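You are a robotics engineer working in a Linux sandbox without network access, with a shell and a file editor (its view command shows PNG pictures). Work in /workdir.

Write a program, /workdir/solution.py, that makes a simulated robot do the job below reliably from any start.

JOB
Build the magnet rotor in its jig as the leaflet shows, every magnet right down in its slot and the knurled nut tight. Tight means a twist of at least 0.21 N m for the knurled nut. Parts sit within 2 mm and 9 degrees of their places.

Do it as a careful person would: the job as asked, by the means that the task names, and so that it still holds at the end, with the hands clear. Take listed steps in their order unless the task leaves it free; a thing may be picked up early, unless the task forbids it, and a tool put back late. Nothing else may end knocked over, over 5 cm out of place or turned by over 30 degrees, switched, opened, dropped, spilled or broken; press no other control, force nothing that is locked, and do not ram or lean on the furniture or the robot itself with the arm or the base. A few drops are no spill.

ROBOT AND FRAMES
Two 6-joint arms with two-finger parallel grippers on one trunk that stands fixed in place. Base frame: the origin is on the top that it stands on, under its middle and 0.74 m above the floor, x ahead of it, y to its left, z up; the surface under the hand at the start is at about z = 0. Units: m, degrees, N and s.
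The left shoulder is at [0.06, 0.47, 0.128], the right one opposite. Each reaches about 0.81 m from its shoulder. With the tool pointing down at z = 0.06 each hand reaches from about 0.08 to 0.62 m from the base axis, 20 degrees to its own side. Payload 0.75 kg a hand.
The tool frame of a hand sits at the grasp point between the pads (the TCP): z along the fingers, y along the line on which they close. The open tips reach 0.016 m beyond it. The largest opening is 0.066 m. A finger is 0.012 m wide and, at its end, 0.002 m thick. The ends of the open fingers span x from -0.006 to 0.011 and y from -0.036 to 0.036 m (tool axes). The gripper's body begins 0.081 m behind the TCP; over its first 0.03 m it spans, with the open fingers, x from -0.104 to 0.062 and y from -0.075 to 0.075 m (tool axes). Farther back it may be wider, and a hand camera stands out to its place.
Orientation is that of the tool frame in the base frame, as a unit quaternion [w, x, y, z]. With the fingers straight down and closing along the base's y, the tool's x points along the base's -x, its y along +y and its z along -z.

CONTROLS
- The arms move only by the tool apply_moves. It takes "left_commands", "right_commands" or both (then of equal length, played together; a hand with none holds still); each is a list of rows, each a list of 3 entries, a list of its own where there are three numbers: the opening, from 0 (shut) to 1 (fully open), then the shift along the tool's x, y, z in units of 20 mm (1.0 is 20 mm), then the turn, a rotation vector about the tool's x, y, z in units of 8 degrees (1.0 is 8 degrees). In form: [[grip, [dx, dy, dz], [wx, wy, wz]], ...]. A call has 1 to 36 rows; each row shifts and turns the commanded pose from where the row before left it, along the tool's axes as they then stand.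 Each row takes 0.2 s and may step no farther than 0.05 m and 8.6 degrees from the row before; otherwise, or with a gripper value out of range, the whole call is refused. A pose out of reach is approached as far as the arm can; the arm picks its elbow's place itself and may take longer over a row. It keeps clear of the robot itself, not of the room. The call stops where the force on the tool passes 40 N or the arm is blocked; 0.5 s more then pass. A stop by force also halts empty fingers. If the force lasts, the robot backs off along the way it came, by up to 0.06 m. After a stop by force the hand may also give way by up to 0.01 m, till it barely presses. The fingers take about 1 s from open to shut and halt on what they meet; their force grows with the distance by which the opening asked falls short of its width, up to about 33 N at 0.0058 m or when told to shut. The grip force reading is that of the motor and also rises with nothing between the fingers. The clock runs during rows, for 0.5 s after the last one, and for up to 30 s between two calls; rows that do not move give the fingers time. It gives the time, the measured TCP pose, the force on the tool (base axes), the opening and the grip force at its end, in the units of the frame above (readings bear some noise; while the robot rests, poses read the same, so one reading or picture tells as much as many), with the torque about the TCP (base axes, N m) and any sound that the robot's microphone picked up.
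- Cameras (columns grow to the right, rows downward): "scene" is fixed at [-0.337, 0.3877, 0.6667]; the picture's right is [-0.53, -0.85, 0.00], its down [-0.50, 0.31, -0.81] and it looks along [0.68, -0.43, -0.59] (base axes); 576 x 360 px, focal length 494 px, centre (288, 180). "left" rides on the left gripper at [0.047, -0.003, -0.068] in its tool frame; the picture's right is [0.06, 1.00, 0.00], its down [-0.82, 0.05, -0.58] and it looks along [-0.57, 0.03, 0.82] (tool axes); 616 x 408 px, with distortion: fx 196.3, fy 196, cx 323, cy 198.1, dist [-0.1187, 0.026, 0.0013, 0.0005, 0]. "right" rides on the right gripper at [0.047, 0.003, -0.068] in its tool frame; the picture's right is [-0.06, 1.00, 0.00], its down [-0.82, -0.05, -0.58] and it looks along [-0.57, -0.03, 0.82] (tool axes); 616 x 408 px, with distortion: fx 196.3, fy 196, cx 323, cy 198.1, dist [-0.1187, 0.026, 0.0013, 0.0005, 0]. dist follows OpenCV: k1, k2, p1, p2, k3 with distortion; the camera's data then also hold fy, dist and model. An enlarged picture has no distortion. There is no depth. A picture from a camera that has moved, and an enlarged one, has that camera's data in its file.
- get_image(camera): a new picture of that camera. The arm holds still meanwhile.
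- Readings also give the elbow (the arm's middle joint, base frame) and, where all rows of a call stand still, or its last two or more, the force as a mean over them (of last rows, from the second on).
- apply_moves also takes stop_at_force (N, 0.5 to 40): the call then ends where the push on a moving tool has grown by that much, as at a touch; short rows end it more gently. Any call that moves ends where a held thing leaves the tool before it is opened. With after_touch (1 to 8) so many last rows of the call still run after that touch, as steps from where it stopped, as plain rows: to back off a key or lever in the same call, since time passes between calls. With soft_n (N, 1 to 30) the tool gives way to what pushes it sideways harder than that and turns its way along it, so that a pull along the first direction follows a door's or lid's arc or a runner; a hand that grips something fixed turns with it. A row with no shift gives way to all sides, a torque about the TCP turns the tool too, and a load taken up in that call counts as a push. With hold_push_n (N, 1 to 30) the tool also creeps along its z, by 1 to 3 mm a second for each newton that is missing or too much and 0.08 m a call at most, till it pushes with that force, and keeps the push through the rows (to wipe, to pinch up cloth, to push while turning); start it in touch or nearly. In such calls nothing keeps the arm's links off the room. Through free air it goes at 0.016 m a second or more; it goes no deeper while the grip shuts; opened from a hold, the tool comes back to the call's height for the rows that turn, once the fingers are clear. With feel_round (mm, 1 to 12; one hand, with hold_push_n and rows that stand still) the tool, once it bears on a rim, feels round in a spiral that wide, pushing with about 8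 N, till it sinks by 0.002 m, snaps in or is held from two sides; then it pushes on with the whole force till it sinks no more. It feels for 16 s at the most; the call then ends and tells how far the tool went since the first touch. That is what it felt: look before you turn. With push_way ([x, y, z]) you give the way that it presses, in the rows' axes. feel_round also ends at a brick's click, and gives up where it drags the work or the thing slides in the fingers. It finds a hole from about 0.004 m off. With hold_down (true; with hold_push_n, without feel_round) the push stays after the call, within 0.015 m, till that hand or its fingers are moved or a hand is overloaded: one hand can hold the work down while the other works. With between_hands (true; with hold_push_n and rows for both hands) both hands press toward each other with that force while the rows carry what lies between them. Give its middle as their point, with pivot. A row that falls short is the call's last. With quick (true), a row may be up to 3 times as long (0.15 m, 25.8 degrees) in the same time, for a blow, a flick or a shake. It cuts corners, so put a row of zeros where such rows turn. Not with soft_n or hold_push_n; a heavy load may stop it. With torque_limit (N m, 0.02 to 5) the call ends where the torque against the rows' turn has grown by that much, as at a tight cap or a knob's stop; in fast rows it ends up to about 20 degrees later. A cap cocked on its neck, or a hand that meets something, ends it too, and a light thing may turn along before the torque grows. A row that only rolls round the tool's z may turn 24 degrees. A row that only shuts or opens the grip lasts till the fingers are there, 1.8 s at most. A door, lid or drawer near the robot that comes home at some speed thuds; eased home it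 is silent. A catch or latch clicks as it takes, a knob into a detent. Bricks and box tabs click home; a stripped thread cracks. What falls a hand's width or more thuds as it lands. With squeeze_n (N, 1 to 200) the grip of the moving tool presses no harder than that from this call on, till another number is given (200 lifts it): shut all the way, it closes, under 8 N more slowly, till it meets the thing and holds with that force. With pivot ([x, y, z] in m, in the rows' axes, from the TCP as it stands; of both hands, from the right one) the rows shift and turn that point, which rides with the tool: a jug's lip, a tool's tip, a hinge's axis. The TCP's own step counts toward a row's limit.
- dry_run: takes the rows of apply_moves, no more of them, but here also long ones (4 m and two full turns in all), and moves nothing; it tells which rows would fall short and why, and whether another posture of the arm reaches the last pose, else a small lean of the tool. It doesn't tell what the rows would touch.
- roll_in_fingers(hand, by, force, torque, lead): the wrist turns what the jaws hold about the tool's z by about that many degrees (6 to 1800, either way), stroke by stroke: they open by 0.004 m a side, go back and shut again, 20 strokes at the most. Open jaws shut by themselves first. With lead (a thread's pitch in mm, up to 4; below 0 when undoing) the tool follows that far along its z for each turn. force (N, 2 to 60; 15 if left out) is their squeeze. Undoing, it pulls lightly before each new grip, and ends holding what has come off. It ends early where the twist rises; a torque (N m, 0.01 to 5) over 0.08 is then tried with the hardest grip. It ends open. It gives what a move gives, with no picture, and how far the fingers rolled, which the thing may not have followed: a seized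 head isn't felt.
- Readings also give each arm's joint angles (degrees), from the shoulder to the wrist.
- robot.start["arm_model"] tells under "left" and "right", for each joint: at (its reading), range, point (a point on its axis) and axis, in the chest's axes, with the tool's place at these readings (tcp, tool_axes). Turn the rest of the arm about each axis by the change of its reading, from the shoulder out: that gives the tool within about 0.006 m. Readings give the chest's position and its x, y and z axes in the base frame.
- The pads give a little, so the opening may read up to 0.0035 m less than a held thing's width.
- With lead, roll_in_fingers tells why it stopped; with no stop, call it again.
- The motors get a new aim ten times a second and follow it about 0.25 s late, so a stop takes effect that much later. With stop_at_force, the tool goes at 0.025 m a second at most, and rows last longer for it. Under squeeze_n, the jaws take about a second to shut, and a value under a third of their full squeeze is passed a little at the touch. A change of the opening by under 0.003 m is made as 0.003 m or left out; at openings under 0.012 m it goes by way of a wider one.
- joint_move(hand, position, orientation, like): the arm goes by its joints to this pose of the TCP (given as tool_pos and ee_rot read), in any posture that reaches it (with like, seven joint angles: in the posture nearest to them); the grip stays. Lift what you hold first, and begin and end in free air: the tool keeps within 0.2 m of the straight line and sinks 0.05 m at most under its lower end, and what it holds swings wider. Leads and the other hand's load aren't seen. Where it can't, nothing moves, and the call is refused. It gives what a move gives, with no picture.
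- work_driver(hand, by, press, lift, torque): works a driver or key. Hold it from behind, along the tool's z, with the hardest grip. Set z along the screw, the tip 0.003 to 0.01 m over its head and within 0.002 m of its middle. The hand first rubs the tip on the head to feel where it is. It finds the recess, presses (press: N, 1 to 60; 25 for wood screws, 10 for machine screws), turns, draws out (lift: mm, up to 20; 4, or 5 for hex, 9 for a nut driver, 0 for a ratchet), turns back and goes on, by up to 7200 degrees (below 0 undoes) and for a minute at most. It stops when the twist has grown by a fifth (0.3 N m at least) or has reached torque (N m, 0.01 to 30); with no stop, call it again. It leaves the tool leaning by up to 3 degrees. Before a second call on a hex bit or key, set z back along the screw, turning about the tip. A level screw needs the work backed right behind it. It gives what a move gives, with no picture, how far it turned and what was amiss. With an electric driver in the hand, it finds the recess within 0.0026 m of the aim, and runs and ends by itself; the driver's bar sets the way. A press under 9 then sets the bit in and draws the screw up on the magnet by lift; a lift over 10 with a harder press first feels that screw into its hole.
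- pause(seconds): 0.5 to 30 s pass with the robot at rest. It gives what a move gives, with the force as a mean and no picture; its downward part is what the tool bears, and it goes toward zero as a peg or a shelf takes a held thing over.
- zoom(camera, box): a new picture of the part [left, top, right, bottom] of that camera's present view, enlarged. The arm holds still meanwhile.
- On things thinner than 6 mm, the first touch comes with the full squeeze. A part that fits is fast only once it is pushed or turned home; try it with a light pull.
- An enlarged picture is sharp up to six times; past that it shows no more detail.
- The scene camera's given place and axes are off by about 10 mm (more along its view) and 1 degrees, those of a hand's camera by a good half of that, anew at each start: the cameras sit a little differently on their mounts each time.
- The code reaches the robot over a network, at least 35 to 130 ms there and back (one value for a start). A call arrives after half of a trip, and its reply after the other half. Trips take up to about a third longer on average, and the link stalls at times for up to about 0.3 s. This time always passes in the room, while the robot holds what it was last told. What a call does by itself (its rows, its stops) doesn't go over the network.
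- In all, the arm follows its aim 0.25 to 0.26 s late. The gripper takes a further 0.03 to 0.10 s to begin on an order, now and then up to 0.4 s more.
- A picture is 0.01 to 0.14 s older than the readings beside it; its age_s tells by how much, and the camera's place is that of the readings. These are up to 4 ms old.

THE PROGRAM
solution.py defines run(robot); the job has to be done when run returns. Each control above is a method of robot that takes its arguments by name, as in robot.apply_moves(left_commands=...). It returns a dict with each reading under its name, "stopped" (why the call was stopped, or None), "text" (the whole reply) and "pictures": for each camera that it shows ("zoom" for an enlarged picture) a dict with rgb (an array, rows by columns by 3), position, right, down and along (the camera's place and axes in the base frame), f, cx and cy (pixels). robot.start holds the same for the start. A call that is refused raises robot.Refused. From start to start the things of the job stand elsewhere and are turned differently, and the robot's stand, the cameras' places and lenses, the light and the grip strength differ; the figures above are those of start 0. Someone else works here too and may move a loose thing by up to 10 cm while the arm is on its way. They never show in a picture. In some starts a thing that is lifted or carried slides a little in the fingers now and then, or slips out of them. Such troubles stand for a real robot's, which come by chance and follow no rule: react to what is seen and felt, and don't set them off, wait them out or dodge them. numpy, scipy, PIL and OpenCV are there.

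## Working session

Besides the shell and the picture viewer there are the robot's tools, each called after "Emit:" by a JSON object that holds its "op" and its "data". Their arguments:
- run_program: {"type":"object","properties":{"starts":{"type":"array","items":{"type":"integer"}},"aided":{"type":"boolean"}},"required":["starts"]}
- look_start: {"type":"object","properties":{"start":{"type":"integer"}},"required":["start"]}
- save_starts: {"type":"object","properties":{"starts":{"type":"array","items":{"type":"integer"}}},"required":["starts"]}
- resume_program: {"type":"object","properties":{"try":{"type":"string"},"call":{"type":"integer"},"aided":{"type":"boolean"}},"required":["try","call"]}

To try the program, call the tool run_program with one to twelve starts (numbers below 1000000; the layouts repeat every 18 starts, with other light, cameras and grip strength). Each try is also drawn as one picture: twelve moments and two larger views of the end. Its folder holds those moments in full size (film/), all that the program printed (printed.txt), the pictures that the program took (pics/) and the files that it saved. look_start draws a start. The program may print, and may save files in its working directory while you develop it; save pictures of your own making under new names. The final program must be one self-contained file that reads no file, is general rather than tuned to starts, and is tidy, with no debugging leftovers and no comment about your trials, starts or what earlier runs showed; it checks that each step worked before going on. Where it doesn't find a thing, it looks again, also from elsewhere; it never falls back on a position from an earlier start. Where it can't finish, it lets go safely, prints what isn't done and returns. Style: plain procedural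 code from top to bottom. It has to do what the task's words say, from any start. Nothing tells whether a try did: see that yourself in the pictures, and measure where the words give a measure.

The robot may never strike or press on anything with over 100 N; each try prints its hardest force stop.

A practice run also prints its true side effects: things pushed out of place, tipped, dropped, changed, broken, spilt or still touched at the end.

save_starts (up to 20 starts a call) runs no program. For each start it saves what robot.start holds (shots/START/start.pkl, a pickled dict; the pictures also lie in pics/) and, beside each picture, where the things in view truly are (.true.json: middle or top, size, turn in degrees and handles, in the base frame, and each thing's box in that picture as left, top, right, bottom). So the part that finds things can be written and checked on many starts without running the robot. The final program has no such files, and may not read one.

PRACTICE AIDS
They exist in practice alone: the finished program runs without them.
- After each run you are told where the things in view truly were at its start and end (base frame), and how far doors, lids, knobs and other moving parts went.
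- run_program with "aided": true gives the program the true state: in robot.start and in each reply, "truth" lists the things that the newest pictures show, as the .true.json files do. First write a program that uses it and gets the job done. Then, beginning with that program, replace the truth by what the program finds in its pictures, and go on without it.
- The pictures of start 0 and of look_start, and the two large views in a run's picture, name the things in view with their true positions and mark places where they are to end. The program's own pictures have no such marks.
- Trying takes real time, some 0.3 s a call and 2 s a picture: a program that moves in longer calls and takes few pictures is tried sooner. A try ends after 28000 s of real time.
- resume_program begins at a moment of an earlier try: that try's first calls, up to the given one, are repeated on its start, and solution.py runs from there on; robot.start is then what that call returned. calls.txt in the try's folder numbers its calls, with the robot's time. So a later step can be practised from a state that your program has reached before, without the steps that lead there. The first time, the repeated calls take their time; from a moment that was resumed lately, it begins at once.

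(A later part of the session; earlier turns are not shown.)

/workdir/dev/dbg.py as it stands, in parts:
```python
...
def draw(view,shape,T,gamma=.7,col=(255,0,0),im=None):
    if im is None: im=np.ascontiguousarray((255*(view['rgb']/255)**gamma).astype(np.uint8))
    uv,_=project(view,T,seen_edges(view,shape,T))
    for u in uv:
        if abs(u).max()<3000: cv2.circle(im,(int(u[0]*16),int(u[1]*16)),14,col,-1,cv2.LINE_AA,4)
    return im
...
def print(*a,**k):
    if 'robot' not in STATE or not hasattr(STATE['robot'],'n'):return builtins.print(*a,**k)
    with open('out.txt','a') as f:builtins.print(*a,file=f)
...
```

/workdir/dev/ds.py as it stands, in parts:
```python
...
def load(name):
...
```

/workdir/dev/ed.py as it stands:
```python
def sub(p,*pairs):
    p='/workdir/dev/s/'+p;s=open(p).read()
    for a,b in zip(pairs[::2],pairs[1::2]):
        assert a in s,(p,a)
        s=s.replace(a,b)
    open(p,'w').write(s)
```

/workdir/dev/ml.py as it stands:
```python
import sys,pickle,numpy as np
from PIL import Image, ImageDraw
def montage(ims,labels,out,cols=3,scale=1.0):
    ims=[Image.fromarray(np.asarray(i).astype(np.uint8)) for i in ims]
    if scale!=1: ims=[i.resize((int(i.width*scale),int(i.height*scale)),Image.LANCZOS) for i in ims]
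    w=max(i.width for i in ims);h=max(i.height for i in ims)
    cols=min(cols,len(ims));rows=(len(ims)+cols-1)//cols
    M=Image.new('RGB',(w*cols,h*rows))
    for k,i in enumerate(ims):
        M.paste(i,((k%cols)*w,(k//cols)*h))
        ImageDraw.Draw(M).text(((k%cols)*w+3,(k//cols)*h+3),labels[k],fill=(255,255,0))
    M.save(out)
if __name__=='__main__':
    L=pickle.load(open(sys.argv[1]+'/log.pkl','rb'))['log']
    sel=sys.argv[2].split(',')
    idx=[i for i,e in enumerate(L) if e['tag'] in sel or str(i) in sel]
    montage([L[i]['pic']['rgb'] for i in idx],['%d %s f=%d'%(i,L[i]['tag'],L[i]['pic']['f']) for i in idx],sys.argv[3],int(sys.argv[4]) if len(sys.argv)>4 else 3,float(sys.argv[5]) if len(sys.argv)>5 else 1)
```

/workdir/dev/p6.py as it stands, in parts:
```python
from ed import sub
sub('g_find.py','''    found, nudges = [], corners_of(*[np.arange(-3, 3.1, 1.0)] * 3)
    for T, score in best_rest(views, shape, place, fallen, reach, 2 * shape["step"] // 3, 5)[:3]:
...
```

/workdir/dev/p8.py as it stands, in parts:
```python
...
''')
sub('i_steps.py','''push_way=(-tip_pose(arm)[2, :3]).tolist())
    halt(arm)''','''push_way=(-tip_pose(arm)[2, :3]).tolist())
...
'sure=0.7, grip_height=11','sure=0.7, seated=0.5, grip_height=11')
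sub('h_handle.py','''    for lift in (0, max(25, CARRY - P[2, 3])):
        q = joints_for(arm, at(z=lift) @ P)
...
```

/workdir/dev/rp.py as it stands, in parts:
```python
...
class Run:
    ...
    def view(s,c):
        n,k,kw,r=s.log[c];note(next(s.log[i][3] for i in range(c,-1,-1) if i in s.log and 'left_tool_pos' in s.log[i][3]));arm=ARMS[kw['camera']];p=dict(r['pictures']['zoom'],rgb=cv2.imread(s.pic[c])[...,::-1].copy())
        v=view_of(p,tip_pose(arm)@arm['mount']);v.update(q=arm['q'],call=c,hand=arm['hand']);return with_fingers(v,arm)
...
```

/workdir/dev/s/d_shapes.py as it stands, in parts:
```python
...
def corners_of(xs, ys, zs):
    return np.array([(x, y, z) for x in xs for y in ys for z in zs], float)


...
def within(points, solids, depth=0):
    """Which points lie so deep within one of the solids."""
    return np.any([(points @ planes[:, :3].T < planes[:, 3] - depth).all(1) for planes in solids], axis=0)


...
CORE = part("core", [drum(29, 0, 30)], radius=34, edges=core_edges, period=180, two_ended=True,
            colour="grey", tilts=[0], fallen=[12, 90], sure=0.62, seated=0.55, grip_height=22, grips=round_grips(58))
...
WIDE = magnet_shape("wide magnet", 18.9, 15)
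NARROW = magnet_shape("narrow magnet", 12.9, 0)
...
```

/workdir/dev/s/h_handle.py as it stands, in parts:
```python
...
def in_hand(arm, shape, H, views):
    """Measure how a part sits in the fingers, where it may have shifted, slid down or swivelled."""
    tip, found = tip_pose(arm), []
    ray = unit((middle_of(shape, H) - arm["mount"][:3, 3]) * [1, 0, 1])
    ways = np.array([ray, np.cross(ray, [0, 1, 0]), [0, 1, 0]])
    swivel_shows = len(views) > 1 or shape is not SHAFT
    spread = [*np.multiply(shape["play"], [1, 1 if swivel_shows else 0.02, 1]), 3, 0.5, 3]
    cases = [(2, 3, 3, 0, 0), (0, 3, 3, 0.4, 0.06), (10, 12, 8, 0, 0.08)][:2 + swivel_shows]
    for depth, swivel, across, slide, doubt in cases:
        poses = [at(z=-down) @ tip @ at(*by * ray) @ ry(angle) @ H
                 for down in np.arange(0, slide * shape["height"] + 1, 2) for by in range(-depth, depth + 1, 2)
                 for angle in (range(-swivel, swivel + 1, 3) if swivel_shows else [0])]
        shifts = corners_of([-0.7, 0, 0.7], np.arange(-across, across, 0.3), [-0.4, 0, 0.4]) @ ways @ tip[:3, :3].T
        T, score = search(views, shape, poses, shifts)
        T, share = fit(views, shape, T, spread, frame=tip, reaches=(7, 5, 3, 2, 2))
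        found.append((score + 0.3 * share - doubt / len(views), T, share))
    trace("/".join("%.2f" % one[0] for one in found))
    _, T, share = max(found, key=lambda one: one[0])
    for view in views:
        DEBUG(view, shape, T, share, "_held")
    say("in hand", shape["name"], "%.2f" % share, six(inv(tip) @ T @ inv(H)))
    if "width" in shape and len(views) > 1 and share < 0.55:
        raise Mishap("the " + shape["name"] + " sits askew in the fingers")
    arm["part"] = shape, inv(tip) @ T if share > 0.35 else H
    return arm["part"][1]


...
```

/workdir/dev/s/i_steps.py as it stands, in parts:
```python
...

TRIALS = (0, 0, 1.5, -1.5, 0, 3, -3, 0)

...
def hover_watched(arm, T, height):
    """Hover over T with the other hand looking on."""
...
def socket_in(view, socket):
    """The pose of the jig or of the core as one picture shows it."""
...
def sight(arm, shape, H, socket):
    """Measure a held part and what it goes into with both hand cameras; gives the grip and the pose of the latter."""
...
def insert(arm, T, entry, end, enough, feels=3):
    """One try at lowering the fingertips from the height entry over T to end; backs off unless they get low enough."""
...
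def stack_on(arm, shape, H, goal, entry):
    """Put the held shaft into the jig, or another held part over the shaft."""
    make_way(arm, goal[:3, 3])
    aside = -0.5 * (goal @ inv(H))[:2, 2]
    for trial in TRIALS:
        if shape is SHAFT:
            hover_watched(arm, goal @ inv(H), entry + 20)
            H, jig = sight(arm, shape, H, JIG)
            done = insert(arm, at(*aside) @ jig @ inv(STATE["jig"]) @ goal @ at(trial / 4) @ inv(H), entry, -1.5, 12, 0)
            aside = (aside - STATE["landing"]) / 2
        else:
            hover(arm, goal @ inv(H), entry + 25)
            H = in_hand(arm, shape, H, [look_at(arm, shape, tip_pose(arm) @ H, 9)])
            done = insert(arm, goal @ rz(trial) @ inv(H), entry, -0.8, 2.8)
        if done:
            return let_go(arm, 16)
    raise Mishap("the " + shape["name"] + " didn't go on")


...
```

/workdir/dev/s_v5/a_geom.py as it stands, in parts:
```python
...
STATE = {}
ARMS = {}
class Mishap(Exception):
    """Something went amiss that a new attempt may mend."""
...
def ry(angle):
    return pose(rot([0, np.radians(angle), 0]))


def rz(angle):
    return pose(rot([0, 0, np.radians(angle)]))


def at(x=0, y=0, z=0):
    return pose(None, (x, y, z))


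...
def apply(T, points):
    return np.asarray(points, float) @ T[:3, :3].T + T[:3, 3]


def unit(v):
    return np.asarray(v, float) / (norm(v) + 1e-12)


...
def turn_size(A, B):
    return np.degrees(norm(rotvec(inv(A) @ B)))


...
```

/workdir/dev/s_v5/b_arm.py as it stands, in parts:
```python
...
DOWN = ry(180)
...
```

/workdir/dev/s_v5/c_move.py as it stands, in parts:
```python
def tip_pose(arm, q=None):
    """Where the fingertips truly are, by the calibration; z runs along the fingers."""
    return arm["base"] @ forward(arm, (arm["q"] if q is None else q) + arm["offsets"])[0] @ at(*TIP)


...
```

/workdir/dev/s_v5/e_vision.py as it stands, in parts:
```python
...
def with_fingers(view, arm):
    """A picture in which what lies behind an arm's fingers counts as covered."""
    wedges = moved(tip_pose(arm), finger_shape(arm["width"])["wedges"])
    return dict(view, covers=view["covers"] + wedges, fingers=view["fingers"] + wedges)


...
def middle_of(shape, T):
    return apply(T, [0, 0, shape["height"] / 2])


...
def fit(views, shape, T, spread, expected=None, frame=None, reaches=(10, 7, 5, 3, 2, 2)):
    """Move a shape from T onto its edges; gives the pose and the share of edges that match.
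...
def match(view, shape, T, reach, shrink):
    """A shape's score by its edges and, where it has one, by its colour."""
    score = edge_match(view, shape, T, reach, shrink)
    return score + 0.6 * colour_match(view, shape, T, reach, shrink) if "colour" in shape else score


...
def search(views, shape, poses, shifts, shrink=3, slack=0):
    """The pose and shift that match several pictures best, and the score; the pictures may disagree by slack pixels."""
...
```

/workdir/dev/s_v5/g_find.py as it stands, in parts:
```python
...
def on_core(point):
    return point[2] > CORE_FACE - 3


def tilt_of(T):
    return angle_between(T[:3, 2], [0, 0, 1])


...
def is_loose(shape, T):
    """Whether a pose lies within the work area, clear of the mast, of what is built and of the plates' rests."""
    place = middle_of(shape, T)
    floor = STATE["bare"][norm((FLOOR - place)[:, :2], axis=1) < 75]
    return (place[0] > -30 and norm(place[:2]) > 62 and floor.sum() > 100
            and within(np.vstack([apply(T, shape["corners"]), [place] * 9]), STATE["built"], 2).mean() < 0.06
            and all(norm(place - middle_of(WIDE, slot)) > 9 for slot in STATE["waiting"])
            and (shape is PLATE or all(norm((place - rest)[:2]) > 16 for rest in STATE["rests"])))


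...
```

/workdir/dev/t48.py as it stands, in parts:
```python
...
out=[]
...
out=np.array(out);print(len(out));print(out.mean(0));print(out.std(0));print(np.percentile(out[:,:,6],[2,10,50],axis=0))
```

View /workdir/m1.png

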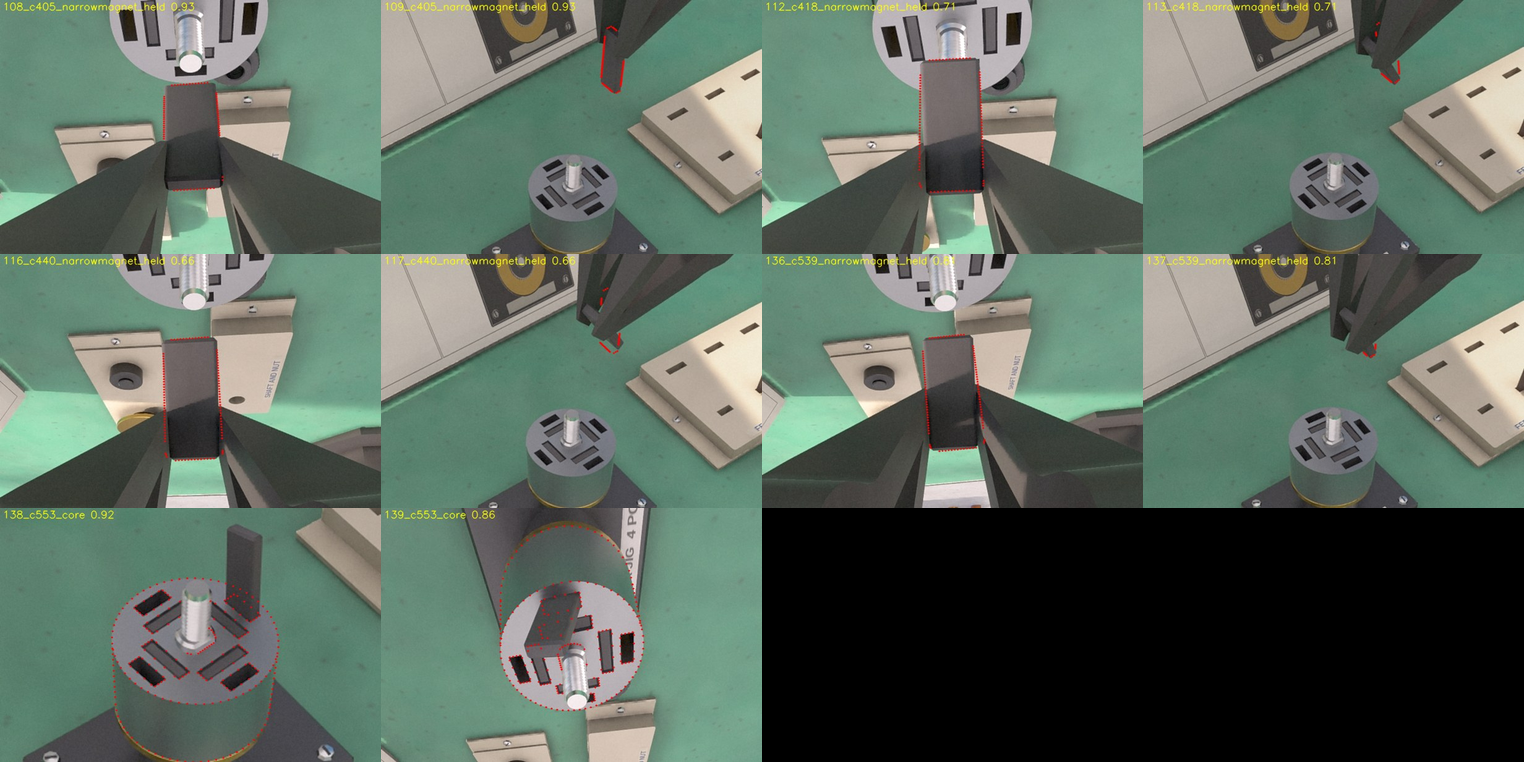

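```bash
cd /workdir/runs; python - <<'E'
import glob,re,numpy as np
rows=[]
for d in sorted(glob.glob('059_start*')+glob.glob('06[0-2]_start*')):
    L=open(d+'/out.txt').read().split('\n')
    for i,l in enumerate(L):
        m=re.match(r'\[(\d+) \d+s\] in hand (wide|narrow) magnet (\S+) \[(.*)\]',l)
        if m and 'socket' in L[i-1]:
            sc=[float(x) for x in L[i-1].split()[-1].split('/')]
            res=''
            for k in L[i+1:i+12]:
                if 'felt' in k:res+='f'
                if 'peck' in k:res+=k.split()[-1];break
                if 'Trying' in k:res+='T';break
            rows.append((max(sc),d[:3]+d[-4:],m[1],m[2],m[3],sc,np.round([float(x) for x in re.findall(r'-?\d+\.\d+',m[4])],0).tolist(),res))
rows.sort()
print(len(rows),np.percentile([r[0] for r in rows],[5,10,25,50,90]))
for r in rows[:34]:print(*r[1:])
E
awk '/===== the wide/,/===== the narrow/' 062_start308/out.txt | grep -v "^\[.*post" | cut -c1-200 | tail -42
```

```text
330 [0.81  0.955 1.21  1.3   1.4  ]
060t290 646 wide 0.36 [0.26, 0.22, 0.31] [0.0, -16.0, -0.0, -8.0, -0.0, 8.0] T
061t304 502 wide 0.63 [0.53, 0.56, 0.51] [1.0, 2.0, -2.0, -4.0, 0.0, 3.0] fok
060t290 624 wide 0.63 [0.52, 0.45, 0.59] [-0.0, -5.0, -0.0, 0.0, 0.0, -6.0] fBLOCKED
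060t301 563 narrow 0.42 [0.59, 0.58, 0.6] [-0.0, -14.0, 1.0, -4.0, 0.0, 5.0] T
060t290 601 wide 0.70 [0.74, 0.69, 0.71] [0.0, -1.0, 0.0, -0.0, 0.0, -1.0] fBLOCKED
060t302 515 wide 0.70 [0.74, 0.71, 0.7] [0.0, -0.0, 1.0, -1.0, -0.0, 1.0] ok
060t290 765 wide 0.75 [0.75, 0.7, 0.71] [-0.0, -4.0, 0.0, 1.0, 0.0, -3.0] fok
060t290 832 wide 0.58 [0.75, 0.69, 0.74] [0.0, 4.0, -0.0, -1.0, 0.0, 3.0] fBLOCKED
060t290 845 wide 0.73 [0.76, 0.69, 0.72] [-0.0, -2.0, 1.0, 1.0, -0.0, -4.0] ffok
062t316 522 narrow 0.74 [0.76, 0.73, 0.75] [0.0, -3.0, 0.0, -0.0, 0.0, -3.0] fBLOCKED
060t299 445 wide 0.70 [0.77, 0.71, 0.73] [-0.0, -10.0, 0.0, 2.0, -0.0, 1.0] ok
061t304 440 wide 0.55 [0.74, 0.72, 0.77] [0.0, 24.0, -0.0, -2.0, 1.0, 8.0] T
061t304 574 wide 0.73 [0.79, 0.75, 0.77] [1.0, 4.0, -0.0, -2.0, 0.0, 2.0] fBLOCKED
062t316 1552 narrow 0.66 [0.7, 0.67, 0.79] [0.0, -3.0, 0.0, -6.0, -0.0, -8.0] fBLOCKED
060t290 1063 narrow 0.78 [0.75, 0.67, 0.8] [0.0, 2.0, 1.0, -0.0, 0.0, -3.0] ffBLOCKED
061t298 502 wide 0.86 [0.81, 0.78, 0.77] [1.0, -1.0, -2.0, 0.0, 0.0, -1.0] ok
062t316 1565 narrow 0.70 [0.73, 0.76, 0.81] [1.0, -18.0, 0.0, -1.0, 0.0, -2.0] fBLOCKED
062t316 500 narrow 0.71 [0.81, 0.78, 0.76] [0.0, -2.0, 0.0, -0.0, 0.0, -2.0] fBLOCKED
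059t290 594 narrow 0.72 [0.54, 0.51, 0.82] [2.0, 19.0, -1.0, 4.0, 0.0, -7.0] fok
060t291 468 wide 0.72 [0.82, 0.79, 0.81] [0.0, 1.0, -0.0, 1.0, 0.0, -0.0] fok
062t316 539 narrow 0.81 [0.82, 0.78, 0.77] [0.0, 2.0, 0.0, -0.0, -0.0, 1.0] fok
061t304 589 wide 0.84 [0.83, 0.78, 0.8] [-1.0, -5.0, 2.0, 3.0, 0.0, -3.0] fok
062t316 440 narrow 0.66 [0.81, 0.76, 0.83] [1.0, 3.0, -1.0, 0.0, 0.0, -3.0] ffBLOCKED
061t305 739 narrow 0.77 [0.84, 0.82, 0.8] [1.0, 1.0, -0.0, -0.0, 0.0, -1.0] fok
062t316 418 narrow 0.71 [0.53, 0.6, 0.86] [-1.0, 13.0, 1.0, 6.0, -0.0, -9.0] fBLOCKED
060t291 390 wide 0.68 [0.87, 0.84, 0.83] [-0.0, 0.0, 1.0, -0.0, 0.0, 1.0] ok
060t297 677 narrow 0.79 [0.87, 0.86, 0.75] [0.0, 4.0, 0.0, -0.0, 0.0, -0.0] ok
062t316 457 narrow 0.69 [0.87, 0.84, 0.8] [2.0, -2.0, -1.0, -1.0, 0.0, -2.0] fBLOCKED
062t316 480 narrow 0.70 [0.87, 0.81, 0.82] [1.0, 2.0, -0.0, -1.0, -0.0, 1.0] fBLOCKED
061t297 697 narrow 0.74 [0.88, 0.84, 0.84] [1.0, 0.0, -1.0, -0.0, 0.0, -0.0] ok
061t304 487 wide 0.67 [0.68, 0.71, 0.88] [-2.0, 10.0, 2.0, -5.0, -1.0, 12.0] fBLOCKED
060t290 1084 narrow 0.82 [0.91, 0.85, 0.9] [-0.0, -2.0, 0.0, 1.0, 0.0, -2.0] ok
060t301 336 wide 0.69 [0.91, 0.88, 0.87] [-1.0, -2.0, 1.0, 0.0, 0.0, 0.0] fok
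062t316 1599 narrow 0.76 [0.96, 0.93, 0.95] [0.0, -4.0, -0.0, 0.0, 0.0, -1.0] fBLOCKED
     aim 1.5,0.0 aim 0.7,0.3 aim 0.3,1.3 aim 0.8,-1.3 28:0.9,0.7,1.4 24:0.8,1.1,4.7
[357 622s] felt [  0.78   0.96  12.09]
[357 622s] peck ok
     socket 0.98 -0.4,-0.3,0.1,1.0 socket 0.98 -0.4,0.0,-0.1,0.3
[364 628s] slot 0.53 0 0
CHECKPOINT m14_180 call 364 t 628.0
[364 628s] plan wide magnet right True cost 28.2 w 4.8 [ 15.68 -15.71  88.92 292.72 -190.58  25.18] [ 15.68 -15.70  88.91 221.86 100.85  60.68]
     at6 0.8
[375 644s] shut [  0.65   1.59  -0.10] w 4.0
     socket 0.93 -0.4,0.3,-0.2,0.2 socket 0.98 -0.5,-0.0,0.3,0.6 1.38/1.33/1.34
[381 651s] in hand wide magnet 0.99 [ -0.25   0.20   0.85  -0.46  -0.04   1.77]
     aim -0.4,-1.1 aim 0.5,0.7 aim 1.1,2.2 aim 1.2,1.0 28:1.7,0.8,1.5 24:2.0,1.8,5.1
[395 670s] peck BLOCKED
     socket 0.93 -0.5,-0.1,-0.2,0.1 socket 0.99 -0.6,0.0,0.4,0.6 1.37/1.34/1.33
[401 674s] in hand wide magnet 0.98 [ -0.71   1.42   0.43   0.22   0.07  -0.15]
     aim 0.3,-0.3 28:0.3,1.0,0.6 24:0.3,1.1,4.4
[406 681s] peck BLOCKED
     socket 0.96 -1.4,0.2,-0.2,0.4 socket 0.98 -1.4,-0.1,0.3,0.6 1.35/1.32/1.32
[412 686s] in hand wide magnet 0.93 [  0.15  -0.19   0.67   0.15  -0.10   0.09]
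     aim -0.1,0.2 28:0.4,1.2,2.1 24:-0.0,2.5,4.8
[417 693s] peck BLOCKED
     socket 0.97 -1.6,0.0,-0.1,0.2 socket 0.98 -1.7,-0.1,0.3,0.7 1.33/1.30/1.28
[423 698s] in hand wide magnet 0.92 [ -0.11  -0.13   0.41   0.13  -0.12   0.02]
     aim 0.1,-0.1 28:0.6,0.7,0.6 24:0.3,1.3,4.8
[428 706s] peck BLOCKED
     socket 0.96 -2.0,-0.1,-0.2,0.1 socket 0.97 -2.1,-0.1,0.3,0.7 1.29/1.28/1.25
[434 710s] in hand wide magnet 0.97 [  0.13   0.48  -0.66  -0.05   0.19   0.02]
     aim 0.5,-0.7 aim 0.7,-0.9 aim 0.7,0.3 aim 0.5,1.3 28:0.0,1.8,0.9 24:0.4,2.5,5.0
[448 729s] peck BLOCKED
     socket 0.98 -2.4,-0.1,-0.5,0.1 socket 0.97 -2.4,-0.1,0.3,0.7 1.35/1.32/1.31
[454 734s] in hand wide magnet 0.99 [ -0.00  -0.02  -0.11  -0.05   0.02   0.05]
     aim -0.5,-0.2 aim 2.0,0.7 aim 0.3,-2.3 aim 0.4,0.5 28:-0.5,0.7,1.2 24:-0.2,1.7,4.9
[468 752s] peck BLOCKED
     socket 0.98 -3.0,0.3,0.3,0.4 socket 0.99 -3.1,-0.0,0.4,0.7 1.34/1.31/1.30
[474 757s] in hand wide magnet 0.99 [ -0.52   0.27  -0.17  -0.18   0.04  -0.16]
     aim 0.1,-1.0 aim -0.6,-0.6 aim -1.1,0.9 aim -1.5,-1.0 28:-0.2,-0.0,0.3 24:0.1,0.1,0.7 20:0.1,-0.0,-0.0
[489 776s] peck ok
     socket 0.98 -2.7,-0.2,0.1,1.1 socket 0.95 -2.7,-0.1,-0.1,0.4
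[495 781s] slot 0.48 0 0
CHECKPOINT m14_270 call 495 t 781.2
CHECKPOINT s4 call 495 t 781.2
[495 781s] ===== the narrow magnets cpu 105
```

```bash
cd /workdir/runs; python - <<'E'
import glob,re,numpy as np,collections
from scipy.spatial.transform import Rotation as R
G=collections.defaultdict(list)
for d in sorted(glob.glob('059_start*')+glob.glob('06[0-2]_start*')):
    L=open(d+'/out.txt').read().split('\n');key=None
    for i,l in enumerate(L):
        m=re.match(r'\[(\d+) \d+s\] plan (.*) (left|right) True cost \S+ w (\S+) \[(.*)\] \[(.*)\]',l)
        if m:
            v=np.array([float(x) for x in re.findall(r'-?\d+\.\d+',m[6])]);z=-R.from_rotvec(np.radians(v[:3])).as_matrix()[:,2]
            key=(m[2],m[3],m[4],int(round(np.degrees(np.arctan2(z[1],z[0]))/45)*45) if z[2]>-.99 else 'up') if 'magnet' in m[2] else None
        m=re.search(r'aim (\S+),(\S+) (2[89]):(\S+),(\S+),(\S+) 2\d:(\S+),(\S+),(\S+)',l)
        if m and key:
            x=[float(a) for a in m.groups()];G[key].append(x[:2]+x[3:6]+[x[8]<3])
for k,v in sorted(G.items(),key=lambda kv:-len(kv[1])):
    v=np.array(v)
    if len(v)<4:continue
    ok=v[:,5]>0;np.set_printoptions(precision=2,suppress=True)
    print(k,len(v),'ok %.2f'%ok.mean(),'aim',v[:,:2].mean(0),'land',v[:,2:5].mean(0),'sd',v[:,2:4].std(0),'| land ok',v[ok,2:5].mean(0),'bad',v[~ok,2:5].mean(0) if (~ok).any() else '')
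E
```

```text
('wide magnet', 'right', '18.9', 90) 77 ok 0.56 aim [ 0.06 -0.13] land [0.16 0.15 0.73] sd [0.63 0.44] | land ok [0.   0.02 0.38] bad [0.37 0.31 1.17]
('narrow magnet', 'right', '12.9', 90) 73 ok 0.45 aim [ 0.06 -0.08] land [0.2  0.23 0.89] sd [0.6  0.57] | land ok [-0.08  0.02  0.45] bad [0.44 0.4  1.26]
('wide magnet', 'right', '18.9', 0) 68 ok 0.69 aim [-0.13 -0.07] land [-0.07 -0.    0.75] sd [0.39 0.61] | land ok [-0.11 -0.02  0.38] bad [0.   0.04 1.59]
('narrow magnet', 'right', '4.8', 90) 58 ok 0.66 aim [ 0.02 -0.04] land [0.1  0.13 0.52] sd [0.52 0.53] | land ok [ 0.03 -0.03  0.13] bad [0.25 0.45 1.26]
('narrow magnet', 'right', '4.8', 0) 16 ok 0.44 aim [ 0.13 -0.11] land [0.03 0.03 1.26] sd [0.42 0.41] | land ok [-0.21 -0.09  0.71] bad [0.22 0.12 1.69]
('wide magnet', 'right', '4.8', 90) 16 ok 0.38 aim [-0.21  0.26] land [0.24 0.38 0.79] sd [0.6  0.65] | land ok [-0.1   0.05  0.35] bad [0.44 0.58 1.06]
('narrow magnet', 'right', '12.9', 0) 13 ok 0.46 aim [0.12 0.15] land [0.11 0.18 1.02] sd [0.5 0.6] | land ok [-0.15 -0.1  -0.23] bad [0.33 0.41 2.09]
('wide magnet', 'left', '18.9', 0) 4 ok 0.50 aim [-0.12  0.08] land [ 0.12 -0.33  0.03] sd [0.41 0.43] | land ok [ 0.4 -0.3  0. ] bad [-0.15 -0.35  0.05]
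```

```bash
cd /workdir/dev; cat rp.py; cat t39.py; cat lib.py; sed -n 405,420p ../runs/062_start316/calls.txt | cut -c1-150
```

```text
from lib import *
import json
class Run:
    def __init__(s,name,ck='s0'):
        s.d=d='/workdir/runs/%s/'%name;st,arms,n=pickle.load(open(d+'ck_%s.pkl'%ck,'rb'));STATE.clear();STATE.update(st);STATE.setdefault('waiting',[]);STATE.setdefault('rests',[]);ARMS.update(arms)
        s.log={e[0]:e for e in pickle.load(open(d+'log.pkl','rb'))}
        Z=[n for n,e in s.log.items() if e[1]=='zoom'];P=sorted(glob.glob(d+'pics/*_zoom.png'),key=lambda f:int(f.split('/')[-1].split('_')[0]))
        s.pic=dict(zip(Z[::-1],P[::-1]));s.nz=(len(Z),len(P))
    def view(s,c):
        n,k,kw,r=s.log[c];note(next(s.log[i][3] for i in range(c,-1,-1) if i in s.log and 'left_tool_pos' in s.log[i][3]));arm=ARMS[kw['camera']];p=dict(r['pictures']['zoom'],rgb=cv2.imread(s.pic[c])[...,::-1].copy())
        v=view_of(p,tip_pose(arm)@arm['mount']);v.update(q=arm['q'],call=c,hand=arm['hand']);return with_fingers(v,arm)
    def calls(s,pat):
        return [int(f.split('/')[-1].split('_')[1][1:]) for f in sorted(glob.glob(s.d+'d/*%s*.jpg'%pat))]
from rp import *
import sys
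R=Run(sys.argv[1],sys.argv[2]);a,b=int(sys.argv[3]),int(sys.argv[4]);hand=sys.argv[5]
for n in range(a,b+1):
    _,k,kw,r=R.log[n]
    if 'left_tool_pos' in r:
        note(r);arm=ARMS[hand];T=tip_pose(arm)
        print(n,k,len(kw.get(hand+'_commands',[])),six(T@DOWN),'q',np.degrees(arm['q']),'w%.1f'%arm['width'],r[hand+'_ft_force'],(r.get('stopped') or '')[:50])
    else: print(n,k,kw)
import glob,os
_d=os.path.dirname(os.path.abspath(__file__))
exec(''.join(open(f).read() for f in sorted(glob.glob(_d+'/s/*.py'))+[_d+'/dbg.py']))
from ml import montage
405 741.9 s zoom
406 744.5 s apply_moves
407 745.7 s apply_moves
408 747.0 s apply_moves
409 748.2 s apply_moves
410 749.5 s apply_moves
411 763.9 s apply_moves
412 767.4 s apply_moves
413 768.3 s apply_moves
414 769.2 s joint_move
415 770.6 s apply_moves
416 770.8 s zoom
417 770.9 s zoom
418 771.0 s zoom
419 773.6 s apply_moves
420 774.9 s apply_moves
```

```bash
cd /workdir/dev; cat > t50.py <<'E'
from rp import *
import sys,time
ims=[];labs=[]
for name,c,shape,yaw in [('062_start316',405,NARROW,90),('062_start316',418,NARROW,90),('062_start316',440,NARROW,90),('062_start316',539,NARROW,90),('059_start290',594,NARROW,90),('061_start304',487,WIDE,90)]:
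    R=Run(name,'s3');own,across,sock=R.view(c-2),R.view(c-1),R.view(c);arm=ARMS[own['hand']]
    across=with_fingers(across,arm);T=socket_in(sock,CORE) if STATE.setdefault('core',STATE['jig']@at(z=39.5)) is not None else 0
    across['camera']=T@inv(socket_in(across,CORE))@across['camera'];views=[own,across];tip=tip_pose(arm)
    H=inv(at(z=24)@rz(yaw)@DOWN@at(z=3));t=time.time()
    ray=unit((middle_of(shape,H)-arm['mount'][:3,3])*[1,0,1]);ways=np.array([ray,np.cross(ray,[0,1,0]),[0,1,0]])
    out=[]
    for angle in range(-90,91,6):
        poses=[tip@at(*by*ray)@at(z=-3)@ry(angle)@at(z=3)@H for by in range(-10,11,2)]
        shifts=corners_of([-.7,0,.7],np.arange(-10,10,.3),[-.4,0,.4])@ways@tip[:3,:3].T
        T,s=search(views,shape,poses,shifts);out.append((s,angle,T))
    s,a,T=max(out,key=lambda o:o[0]);T,share=fit(views,shape,T,[1,5,1,3,.5,3],frame=tip,reaches=(7,5,3,2,2))
    print(name,c,'%.1fs'%(time.time()-t),'best %.2f'%(s+.3*share),a,'%.2f'%share,apply(inv(tip)@T,[[0,0,0],[0,0,30]]).round(1).tolist(),' '.join('%d'%(100*o[0]) for o in out))
    for v in views:ims.append(draw(v,shape,T));labs.append('%s %d'%(name,c))
montage(ims,labs,'/workdir/m1.png',4,.6)
E
python t50.py
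```

```text
062_start316 405 1.4s best 1.32 24 0.93 [[10.6, 0.2, 18.2], [-1.9, -0.0, -9.1]] 24 31 27 38 42 38 38 35 33 32 44 40 43 57 70 73 76 86 98 104 100 94 83 70 63 58 45 44 35 36 31
062_start316 418 1.4s best 1.14 72 0.74 [[21.9, 0.2, 5.6], [-6.3, 0.1, -4.7]] 28 31 42 43 43 41 42 38 34 35 48 28 31 32 35 37 44 49 49 49 51 65 68 76 81 85 83 92 76 74 62
062_start316 440 1.4s best 1.13 84 0.82 [[23.3, 0.1, -2.3], [-6.6, -0.0, -4.9]] 37 47 48 50 45 44 45 39 39 31 48 32 32 36 36 50 57 55 52 49 48 52 57 61 63 70 71 81 83 88 87
062_start316 539 1.4s best 0.83 72 0.57 [[18.6, 0.3, 2.5], [-10.2, 0.2, -5.9]] 46 46 44 45 38 37 36 35 35 38 56 25 33 32 49 48 46 41 44 46 48 41 50 53 56 60 61 66 63 63 64
059_start290 594 1.4s best 0.97 66 0.68 [[19.2, -0.0, 5.4], [-8.6, 0.0, -5.8]] 37 38 39 47 49 46 42 39 40 32 49 16 30 35 40 39 42 42 43 47 55 65 68 69 73 75 76 76 67 63 55
061_start304 487 1.4s best 0.89 -30 0.69 [[-14.3, -0.1, 25.2], [0.1, 0.1, -1.1]] 33 36 36 40 36 43 44 45 54 62 67 45 41 38 40 35 28 29 27 27 28 30 30 27 28 29 30 33 34 36 35
```

View /workdir/m1.png

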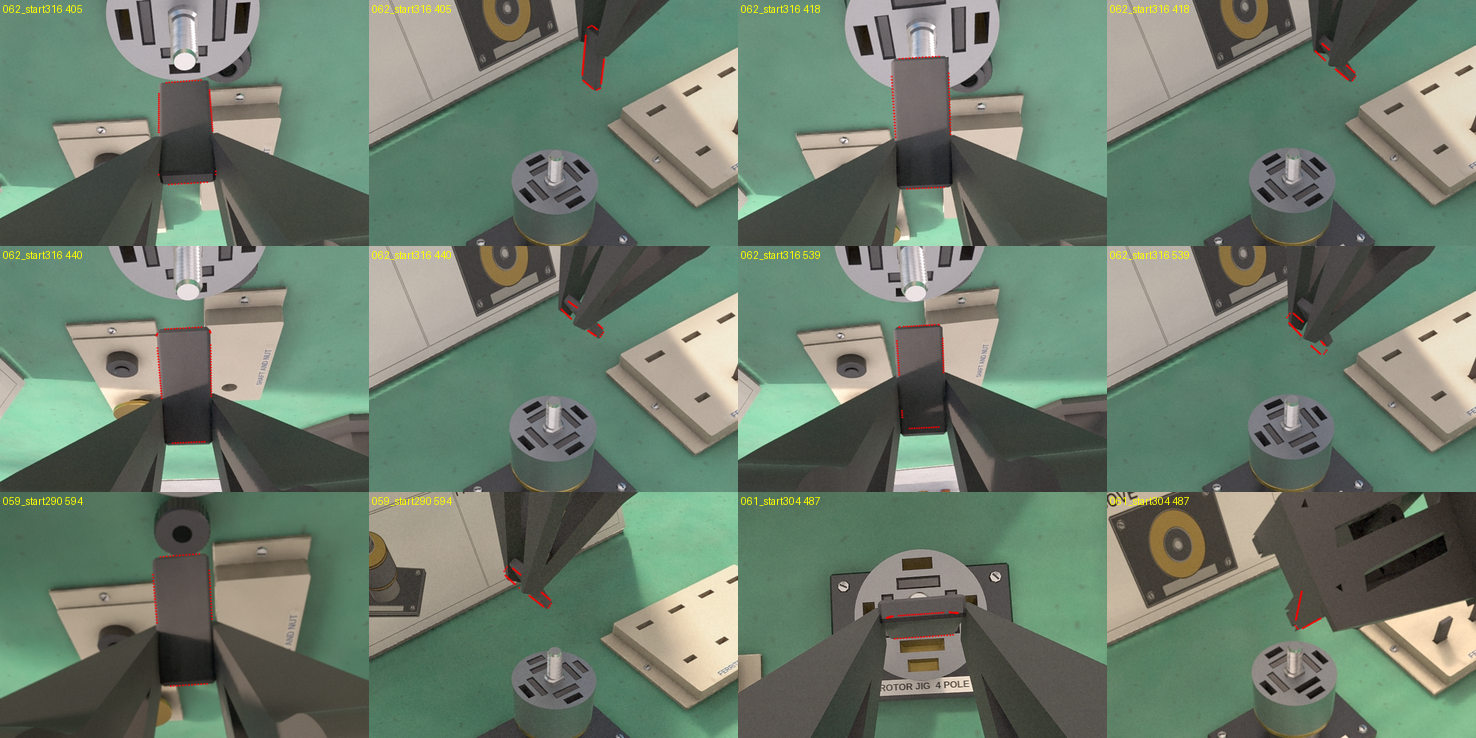

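```bash
cd /workdir/runs; python - <<'E'
import glob,re,numpy as np,collections,pickle
G=collections.defaultdict(list)
for d in sorted(glob.glob('053_start*')+glob.glob('059_start*')+glob.glob('06[0-2]_start*')):
    L=open(d+'/out.txt').read().split('\n');key=None
    try:gf=max(e[3].get('right_grip_force',0) for e in pickle.load(open(d+'/log.pkl','rb')))
    except Exception:gf=0
    for i,l in enumerate(L):
        m=re.match(r'\[(\d+) \d+s\] plan (.*) (left|right) True cost \S+ w (\S+)',l)
        if m:key=(m[2],m[4]) if 'magnet' in m[2] else None;first=True
        m=re.match(r'\[(\d+) \d+s\] felt \[(.*)\]',l)
        if m and key:
            x=[float(a) for a in re.findall(r'-?\d+\.\d+',m[2])]
            nxt=next((k for k in L[i+1:i+6] if 'peck' in k or 'felt' in k),'')
            if first:G[key].append((np.hypot(*x[:2]),x[2],gf,d[:3]+d[-4:],m[1],nxt.split()[-1] if 'peck' in nxt else 'again'))
            if 'peck' in nxt:first=False
for k,v in G.items():
    print(k,len(v),collections.Counter(a[5] for a in v),'weak',sum(a[2]<26 for a in v))
    print('   ',[('%.1f z%.0f g%.0f'%a[:3],*a[3:]) for a in v if a[0]>2.8 or a[5]=='BLOCKED'])
E
```

```text
('wide magnet', '18.9') 77 Counter({'ok': 61, 'again': 9, 'BLOCKED': 7}) weak 26
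    [('2.8 z28 g26', '053t244', '275', 'BLOCKED'), ('7.8 z24 g21', '053t247', '272', 'BLOCKED'), ('3.4 z23 g26', '059t290', '372', 'again'), ('3.1 z21 g34', '059t291', '300', 'again'), ('11.9 z21 g26', '060t290', '617', 'BLOCKED'), ('3.7 z11 g26', '060t290', '838', 'BLOCKED'), ('4.4 z9 g22', '061t304', '495', 'BLOCKED'), ('3.9 z13 g22', '061t304', '582', 'BLOCKED'), ('2.9 z26 g27', '062t309', '345', 'again'), ('3.4 z25 g27', '062t309', '346', 'BLOCKED'), ('3.1 z18 g34', '062t311', '334', 'again')]
('wide magnet', '4.8') 3 Counter({'ok': 2, 'BLOCKED': 1}) weak 1
    [('4.1 z23 g24', '053t249', '543', 'BLOCKED')]
('narrow magnet', '4.8') 37 Counter({'ok': 27, 'again': 7, 'BLOCKED': 3}) weak 10
    [('3.2 z14 g31', '053t243', '722', 'BLOCKED'), ('2.9 z13 g26', '059t244', '512', 'ok'), ('3.7 z14 g26', '060t290', '1077', 'BLOCKED'), ('3.4 z24 g34', '062t314', '506', 'again'), ('4.3 z26 g34', '062t316', '1558', 'BLOCKED')]
('narrow magnet', '12.9') 48 Counter({'ok': 34, 'again': 7, 'BLOCKED': 7}) weak 8
    [('1.0 z27 g34', '059t246', '490', 'BLOCKED'), ('4.7 z23 g34', '059t250', '483', 'BLOCKED'), ('7.2 z22 g26', '059t290', '587', 'BLOCKED'), ('3.4 z24 g34', '059t292', '461', 'again'), ('1.8 z25 g34', '059t293', '395', 'BLOCKED'), ('6.0 z25 g26', '060t290', '914', 'BLOCKED'), ('10.2 z11 g25', '060t301', '651', 'BLOCKED'), ('3.0 z19 g34', '062t312', '420', 'again'), ('9.6 z9 g34', '062t316', '411', 'BLOCKED')]
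```

```bash
cd /workdir/dev; python - <<'E'
from ed import sub
sub('h_handle.py','''    for depth, swivel, across, slide, doubt in cases:
        poses =''','''    cases += [(10, 66, 8, 0, 0.2)] * ("width" in shape and len(views) > 1)
    for depth, swivel, across, slide, doubt in cases:
        if swivel > 12 and max(one[0] for one in found) > 1.1:
            break
        poses =''')
sub('i_steps.py','''    for trial in TRIALS:
        hover_watched(arm, STATE["core"] @ slot @ inv(H), 85)
        over, (H, core) = tip_pose(arm), sight(arm, shape, H, CORE)
        T, beside_shaft = core @ slot @ rz(trial) @ inv(H), shape is WIDE and arm["held"] < 6
        end = (82 if beside_shaft else 75) - T[2, 3]
        if insert(arm, T, 30, end, end + 2.8, 0 if beside_shaft else 3):
            break
    else:
''','''    aside, beside_shaft = -0.5 * (STATE["core"] @ slot @ inv(H))[:2, 2], shape is WIDE and arm["held"] < 6
    for count, trial in enumerate(TRIALS):
        hover_watched(arm, STATE["core"] @ slot @ inv(H), 85)
        over, before, (H, core) = tip_pose(arm), H, sight(arm, shape, H, CORE)
        if tilt_of(H) < 124:
            raise Mishap("the " + shape["name"] + " has swivelled in the fingers")
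        if turn_size(before, H) > 20:
            continue
        T = at(*aside) @ core @ slot @ rz(trial) @ inv(H)
        end = (82 if beside_shaft else 75) - T[2, 3]
        # Feeling round can swivel a magnet in the fingers, so it comes only after some plain tries.
        if insert(arm, T, 30, end, end + 2.8, 0 if beside_shaft or count < 3 else 3):
            break
        aside = (aside - STATE["landing"]) / 2
    else:
''','TRIALS = (0, 0, 1.5, -1.5, 0, 3, -3, 0)','TRIALS = (0, 0, 0, 1.5, -1.5, 0, 3, -3, 0, 0)')
sub('g_find.py','''    return (place[0] > -30 and norm(place[:2]) > 62 and floor.sum() > 100
            and within(np.vstack([apply(T, shape["corners"]), [place] * 9]), STATE["built"], 2).mean() < 0.06
''','''    points = place[None] if on_core(place) else np.vstack([apply(T, shape["corners"]), [place] * 9])
    return (place[0] > -30 and norm(place[:2]) > 62 and floor.sum() > 100
            and within(points, STATE["built"], 2).mean() < 0.06
''')
E
awk '/===== the narrow/,/===== the upper/' ../runs/062_start316/out.txt | grep -v "^\[.*post" | cut -c1-200 | sed -n '121,400p' | grep -v "confirm narrow magnet \[[34][0-9][0-9]\.\|candidates\|confirm narrow magnet \[\(2[0-6]\|5\)\|^     \(socket\|aim\)" | head -60; grep -n "stopped" ../runs/062_start310/out.txt | grep -v "torque\|sank"
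```

```text
[1086 2463s] confirm narrow magnet [291.07  29.89  78.25] tilt 0 score 0.92 share 0.39
[1090 2473s] confirm narrow magnet [290.98  29.57  79.91] tilt 0 score 0.93 share 0.35
[1295 2992s] turning place 6.338027235249995 [  0.00   0.00 -60.00 180.00 -230.00   0.00]
[1295 2992s] plan narrow magnet left False cost 41.1 w 12.9 [  0.32 -37.64 -97.84 302.71  84.38  36.21] [-26.12 -45.23 -56.00 181.15 -231.99  21.95]
     at6 1.0
[1306 3017s] shut [ -0.68  -0.28  -0.10] w 0.0
Trying again: the fingers missed the narrow magnet
[1315 3029s] slot 0.18 16 17
[1325 3058s] confirm narrow magnet [283.46  30.02  90.74] tilt 95 score 0.76 share 0.68
[1329 3069s] confirm narrow magnet [291.40  29.86  79.70] tilt 0 score 0.94 share 0.40
[1532 3569s] plan narrow magnet right True cost 10.3 w 4.8 [ 66.44 -13.88 -160.77 276.62  29.59  89.45] [ -0.09 -40.00  -0.24 288.38  27.22  61.20]
     at6 1.3
[1545 3597s] shut [ -0.68   0.48  -0.18] w 3.7
[1552 3613s] in hand narrow magnet 0.66 [  0.14  -2.51   0.46  -5.51  -0.20  -8.02]
[1558 3638s] felt [ -4.22  -0.65  25.72]
[1558 3638s] peck BLOCKED
[1565 3644s] in hand narrow magnet 0.70 [  0.74 -17.84   0.08  -1.08   0.16  -2.15]
[1571 3669s] felt [  0.68   0.69  28.31]
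[1571 3669s] peck BLOCKED
[1579 3676s] in hand narrow magnet 0.69 [ -0.50  -6.55  -0.23   0.08   0.02  -1.46]
[1591 3702s] felt [ -6.67   4.54  30.08]
[1591 3702s] peck BLOCKED
[1599 3709s] in hand narrow magnet 0.76 [  0.10  -3.75  -0.42   0.02   0.09  -0.63]
[1608 3737s] felt [ -1.78   1.46  29.05]
[1608 3737s] peck BLOCKED
[1616 3744s] in hand narrow magnet 0.71 [  0.01  -2.88  -0.34  -0.18   0.05  -1.23]
[1631 3780s] felt [  1.39   0.34  29.09]
[1631 3780s] peck ok
[1639 3789s] slot 0.31 21 6
     24:-0.1,-0.1,0.6 19:-0.3,-0.4,0.6 14:0.2,-0.7,-0.6 9:0.4,-0.1,2.3 4:0.3,3.1,7.4 socket 0.92 3.8,0.3,-0.2,1.5 socket 0.85 3.8,0.1,-0.1,1.3
[1652 3804s] slot 0.11 12 8
[1658 3820s] slot 0.07 9 11
[1668 3849s] confirm narrow magnet [297.60  37.46  73.62] tilt 97 score 0.74 share 0.68
[1673 3863s] confirm narrow magnet [298.21  36.64  74.30] tilt 97 score 0.79 share 0.72
[1886 4389s] turning place 6.338027235249995 [  0.00   0.00 -60.00 180.00 -230.00   0.00]
[1886 4389s] plan narrow magnet right False cost 33.5 w 12.9 [ 12.57   3.06 -176.31 307.55  37.31  71.41] [  7.85  13.60 -59.64 175.17 -221.73   1.23]
     at6 0.5
[1899 4420s] shut [  0.76  -0.22  -0.72] w 11.9
     1.45/1.43/1.41
[1905 4436s] in hand narrow magnet 1.00 [ -0.44   8.40   0.35   0.24  -0.00  -1.06]
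     3:-0.4,-0.2,-0.0 -1:0.4,0.3,1.1
[1916 4456s] confirm narrow magnet [180.06 -230.44   0.47] tilt 90 score 1.08 share 0.90
[1916 4456s] plan narrow magnet right True cost 11.9 w 12.9 [ 21.65  35.31 -57.16 183.63 -236.56   4.31] [ 38.93 -39.10  83.49 286.37  25.63  61.60]
     at6 0.4
[1928 4476s] shut [  0.39   0.77  -0.51] w 11.8
[1935 4492s] in hand narrow magnet 0.99 [ -1.75  -0.06  -0.16   0.98   0.13  -0.97]
  [call 1950 apply_moves stopped: stopped in row 10 (right hand): it sank and bears again, or is held from two sides; the commanded pose is now the measured one]
[1950 4515s] felt [ -0.67   0.03  12.43]
[1950 4515s] peck ok
[1957 4521s] slot 0.48 0 0
CHECKPOINT m22_0 call 1957 t 4521.4
[1957 4521s] plan narrow magnet right True cost 11.9 w 4.8 [-19.67 -19.57 -88.77 283.54 -154.69  25.29] [ 19.55 -19.64  88.20 309.06  50.90  60.78]
     at6 1.3
[1969 4543s] shut [  0.89  -0.46   1.71] w 3.8
[1975 4554s] in hand narrow magnet 0.96 [ -0.10  -0.26   0.91  -0.21   0.05  -0.13]
[1988 4572s] peck ok
[1994 4577s] slot 0.47 0 0
CHECKPOINT m22_90 call 1994 t 4577.4
[1994 4577s] plan narrow magnet right True cost 11.2 w 12.9 [ 38.88  -0.12 175.41 282.02 -197.41  25.28] [ 19.55 -19.64  88.20 286.66  73.49  60.78]
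     at6 1.8
144:  [call 525 apply_moves stopped: stopped in row 4 (right hand): the held thing left the tool; the commanded pose is now the measured one]
```

```bash
cd /workdir/runs; grep -E "confirm (wide|narrow) magnet" 06[0-2]_start*/out.txt | python -c "
import sys,re
for l in sys.stdin:
    v=re.findall(r'-?\d+\.\d+',l.split('magnet')[1])
    if float(v[2])>62:print(l[:12],re.sub(' +',' ',l.split('out.txt:')[1].strip()))"; sed -n 136,150p 062_start310/out.txt | cut -c1-200
```

```text
060_start290 [318 600s] confirm wide magnet [240.21 118.96 88.91] tilt 43 score 0.65 share 0.55
060_start290 [322 608s] confirm wide magnet [245.86 95.37 83.29] tilt 19 score 0.74 share 0.59
060_start290 [975 1942s] confirm narrow magnet [251.60 94.73 74.47] tilt 57 score 0.69 share 0.54
060_start290 [979 1950s] confirm narrow magnet [251.42 100.96 74.02] tilt 49 score 0.76 share 0.53
060_start291 [558 1058s] confirm narrow magnet [285.14 95.32 74.48] tilt 57 score 0.63 share 0.47
060_start291 [562 1068s] confirm narrow magnet [284.93 94.36 74.28] tilt 59 score 0.71 share 0.56
060_start297 [564 991s] confirm narrow magnet [261.97 64.74 93.29] tilt 15 score 0.66 share 0.43
060_start297 [568 1000s] confirm narrow magnet [263.90 54.53 77.87] tilt 50 score 0.65 share 0.49
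060_start299 [614 1115s] confirm narrow magnet [311.09 49.68 83.77] tilt 0 score 1.16 share 0.92
060_start299 [618 1124s] confirm narrow magnet [311.58 49.85 83.26] tilt 0 score 1.14 share 0.89
060_start301 [496 888s] confirm narrow magnet [260.83 31.69 103.11] tilt 73 score 0.59 share 0.56
060_start301 [500 896s] confirm narrow magnet [281.35 57.31 84.10] tilt 20 score 0.78 share 0.60
060_start302 [680 1175s] confirm narrow magnet [302.60 47.64 81.51] tilt 36 score 0.90 share 0.88
060_start302 [684 1185s] confirm narrow magnet [302.77 47.91 79.80] tilt 37 score 0.95 share 0.82
060_start305 [514 942s] confirm narrow magnet [272.85 39.85 80.06] tilt 0 score 0.60 share 0.58
061_start298 [736 1328s] confirm narrow magnet [259.70 35.63 104.98] tilt 72 score 0.60 share 0.59
061_start298 [740 1339s] confirm narrow magnet [277.81 57.11 84.32] tilt 22 score 0.77 share 0.54
061_start304 [550 1013s] confirm wide magnet [268.21 49.03 71.42] tilt 90 score 0.79 share 0.93
061_start304 [554 1024s] confirm wide magnet [267.80 49.39 71.58] tilt 90 score 0.93 share 0.79
062_start316 [581 1120s] confirm narrow magnet [291.23 25.77 85.56] tilt 0 score 0.87 share 0.56
062_start316 [585 1130s] confirm narrow magnet [291.16 25.32 81.23] tilt 14 score 1.08 share 0.92
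062_start316 [824 1776s] confirm narrow magnet [290.55 26.94 83.49] tilt 0 score 0.86 share 0.56
062_start316 [828 1787s] confirm narrow magnet [290.35 25.44 81.88] tilt 0 score 0.83 share 0.48
062_start316 [832 1797s] confirm narrow magnet [292.30 25.35 79.83] tilt 14 score 1.12 share 0.93
062_start316 [1082 2452s] confirm narrow magnet [290.26 30.37 82.32] tilt 0 score 0.77 share 0.33
062_start316 [1086 2463s] confirm narrow magnet [291.07 29.89 78.25] tilt 0 score 0.92 share 0.39
062_start316 [1090 2473s] confirm narrow magnet [290.98 29.57 79.91] tilt 0 score 0.93 share 0.35
062_start316 [1325 3058s] confirm narrow magnet [283.46 30.02 90.74] tilt 95 score 0.76 share 0.68
062_start316 [1329 3069s] confirm narrow magnet [291.40 29.86 79.70] tilt 0 score 0.94 share 0.40
062_start316 [1668 3849s] confirm narrow magnet [297.60 37.46 73.62] tilt 97 score 0.74 share 0.68
062_start316 [1673 3863s] confirm narrow magnet [298.21 36.64 74.30] tilt 97 score 0.79 share 0.72
     socket 0.96 2.4,0.0,0.1,0.5 socket 0.95 2.4,0.4,0.1,0.5 1.41/1.38/1.37
[507 865s] in hand narrow magnet 0.99 [  0.17   0.84   1.31   0.38  -0.04  -0.51]
  [call 522 apply_moves stopped: stopped in row 10 (right hand): it sank and bears again, or is held from two sides; the commanded pose is now the measured one]
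     aim 0.5,-0.5 aim 2.1,-2.2 aim 0.8,-0.1 aim 0.1,-0.2 28:0.3,0.8,1.2 24:-0.2,1.6,4.8
[522 887s] felt [ -0.50   1.83  19.71]
  [call 523 apply_moves stopped: stopped in row 10 (right hand): it sank and bears again, or is held from two sides; the commanded pose is now the measured one]
[523 894s] felt [ -0.18   1.66  10.90]
[523 894s] peck ok
  [call 525 apply_moves stopped: stopped in row 4 (right hand): the held thing left the tool; the commanded pose is now the measured one]
     socket 0.96 0.2,0.1,-0.0,0.5 socket 0.96 0.1,-0.0,-0.2,0.4
[530 900s] slot 0.49 0 0
CHECKPOINT m22_270 call 530 t 900.1
CHECKPOINT s5 call 530 t 900.1
[530 900s] ===== the upper plate cpu 107
[530 900s] candidates plate 1.16(250,309,18 t0) 1.15(250,221,21 t0) 1.00(250,220,15 t0) 1.00(252,311,15 t0) 0.96(251,224,18 t0)
```

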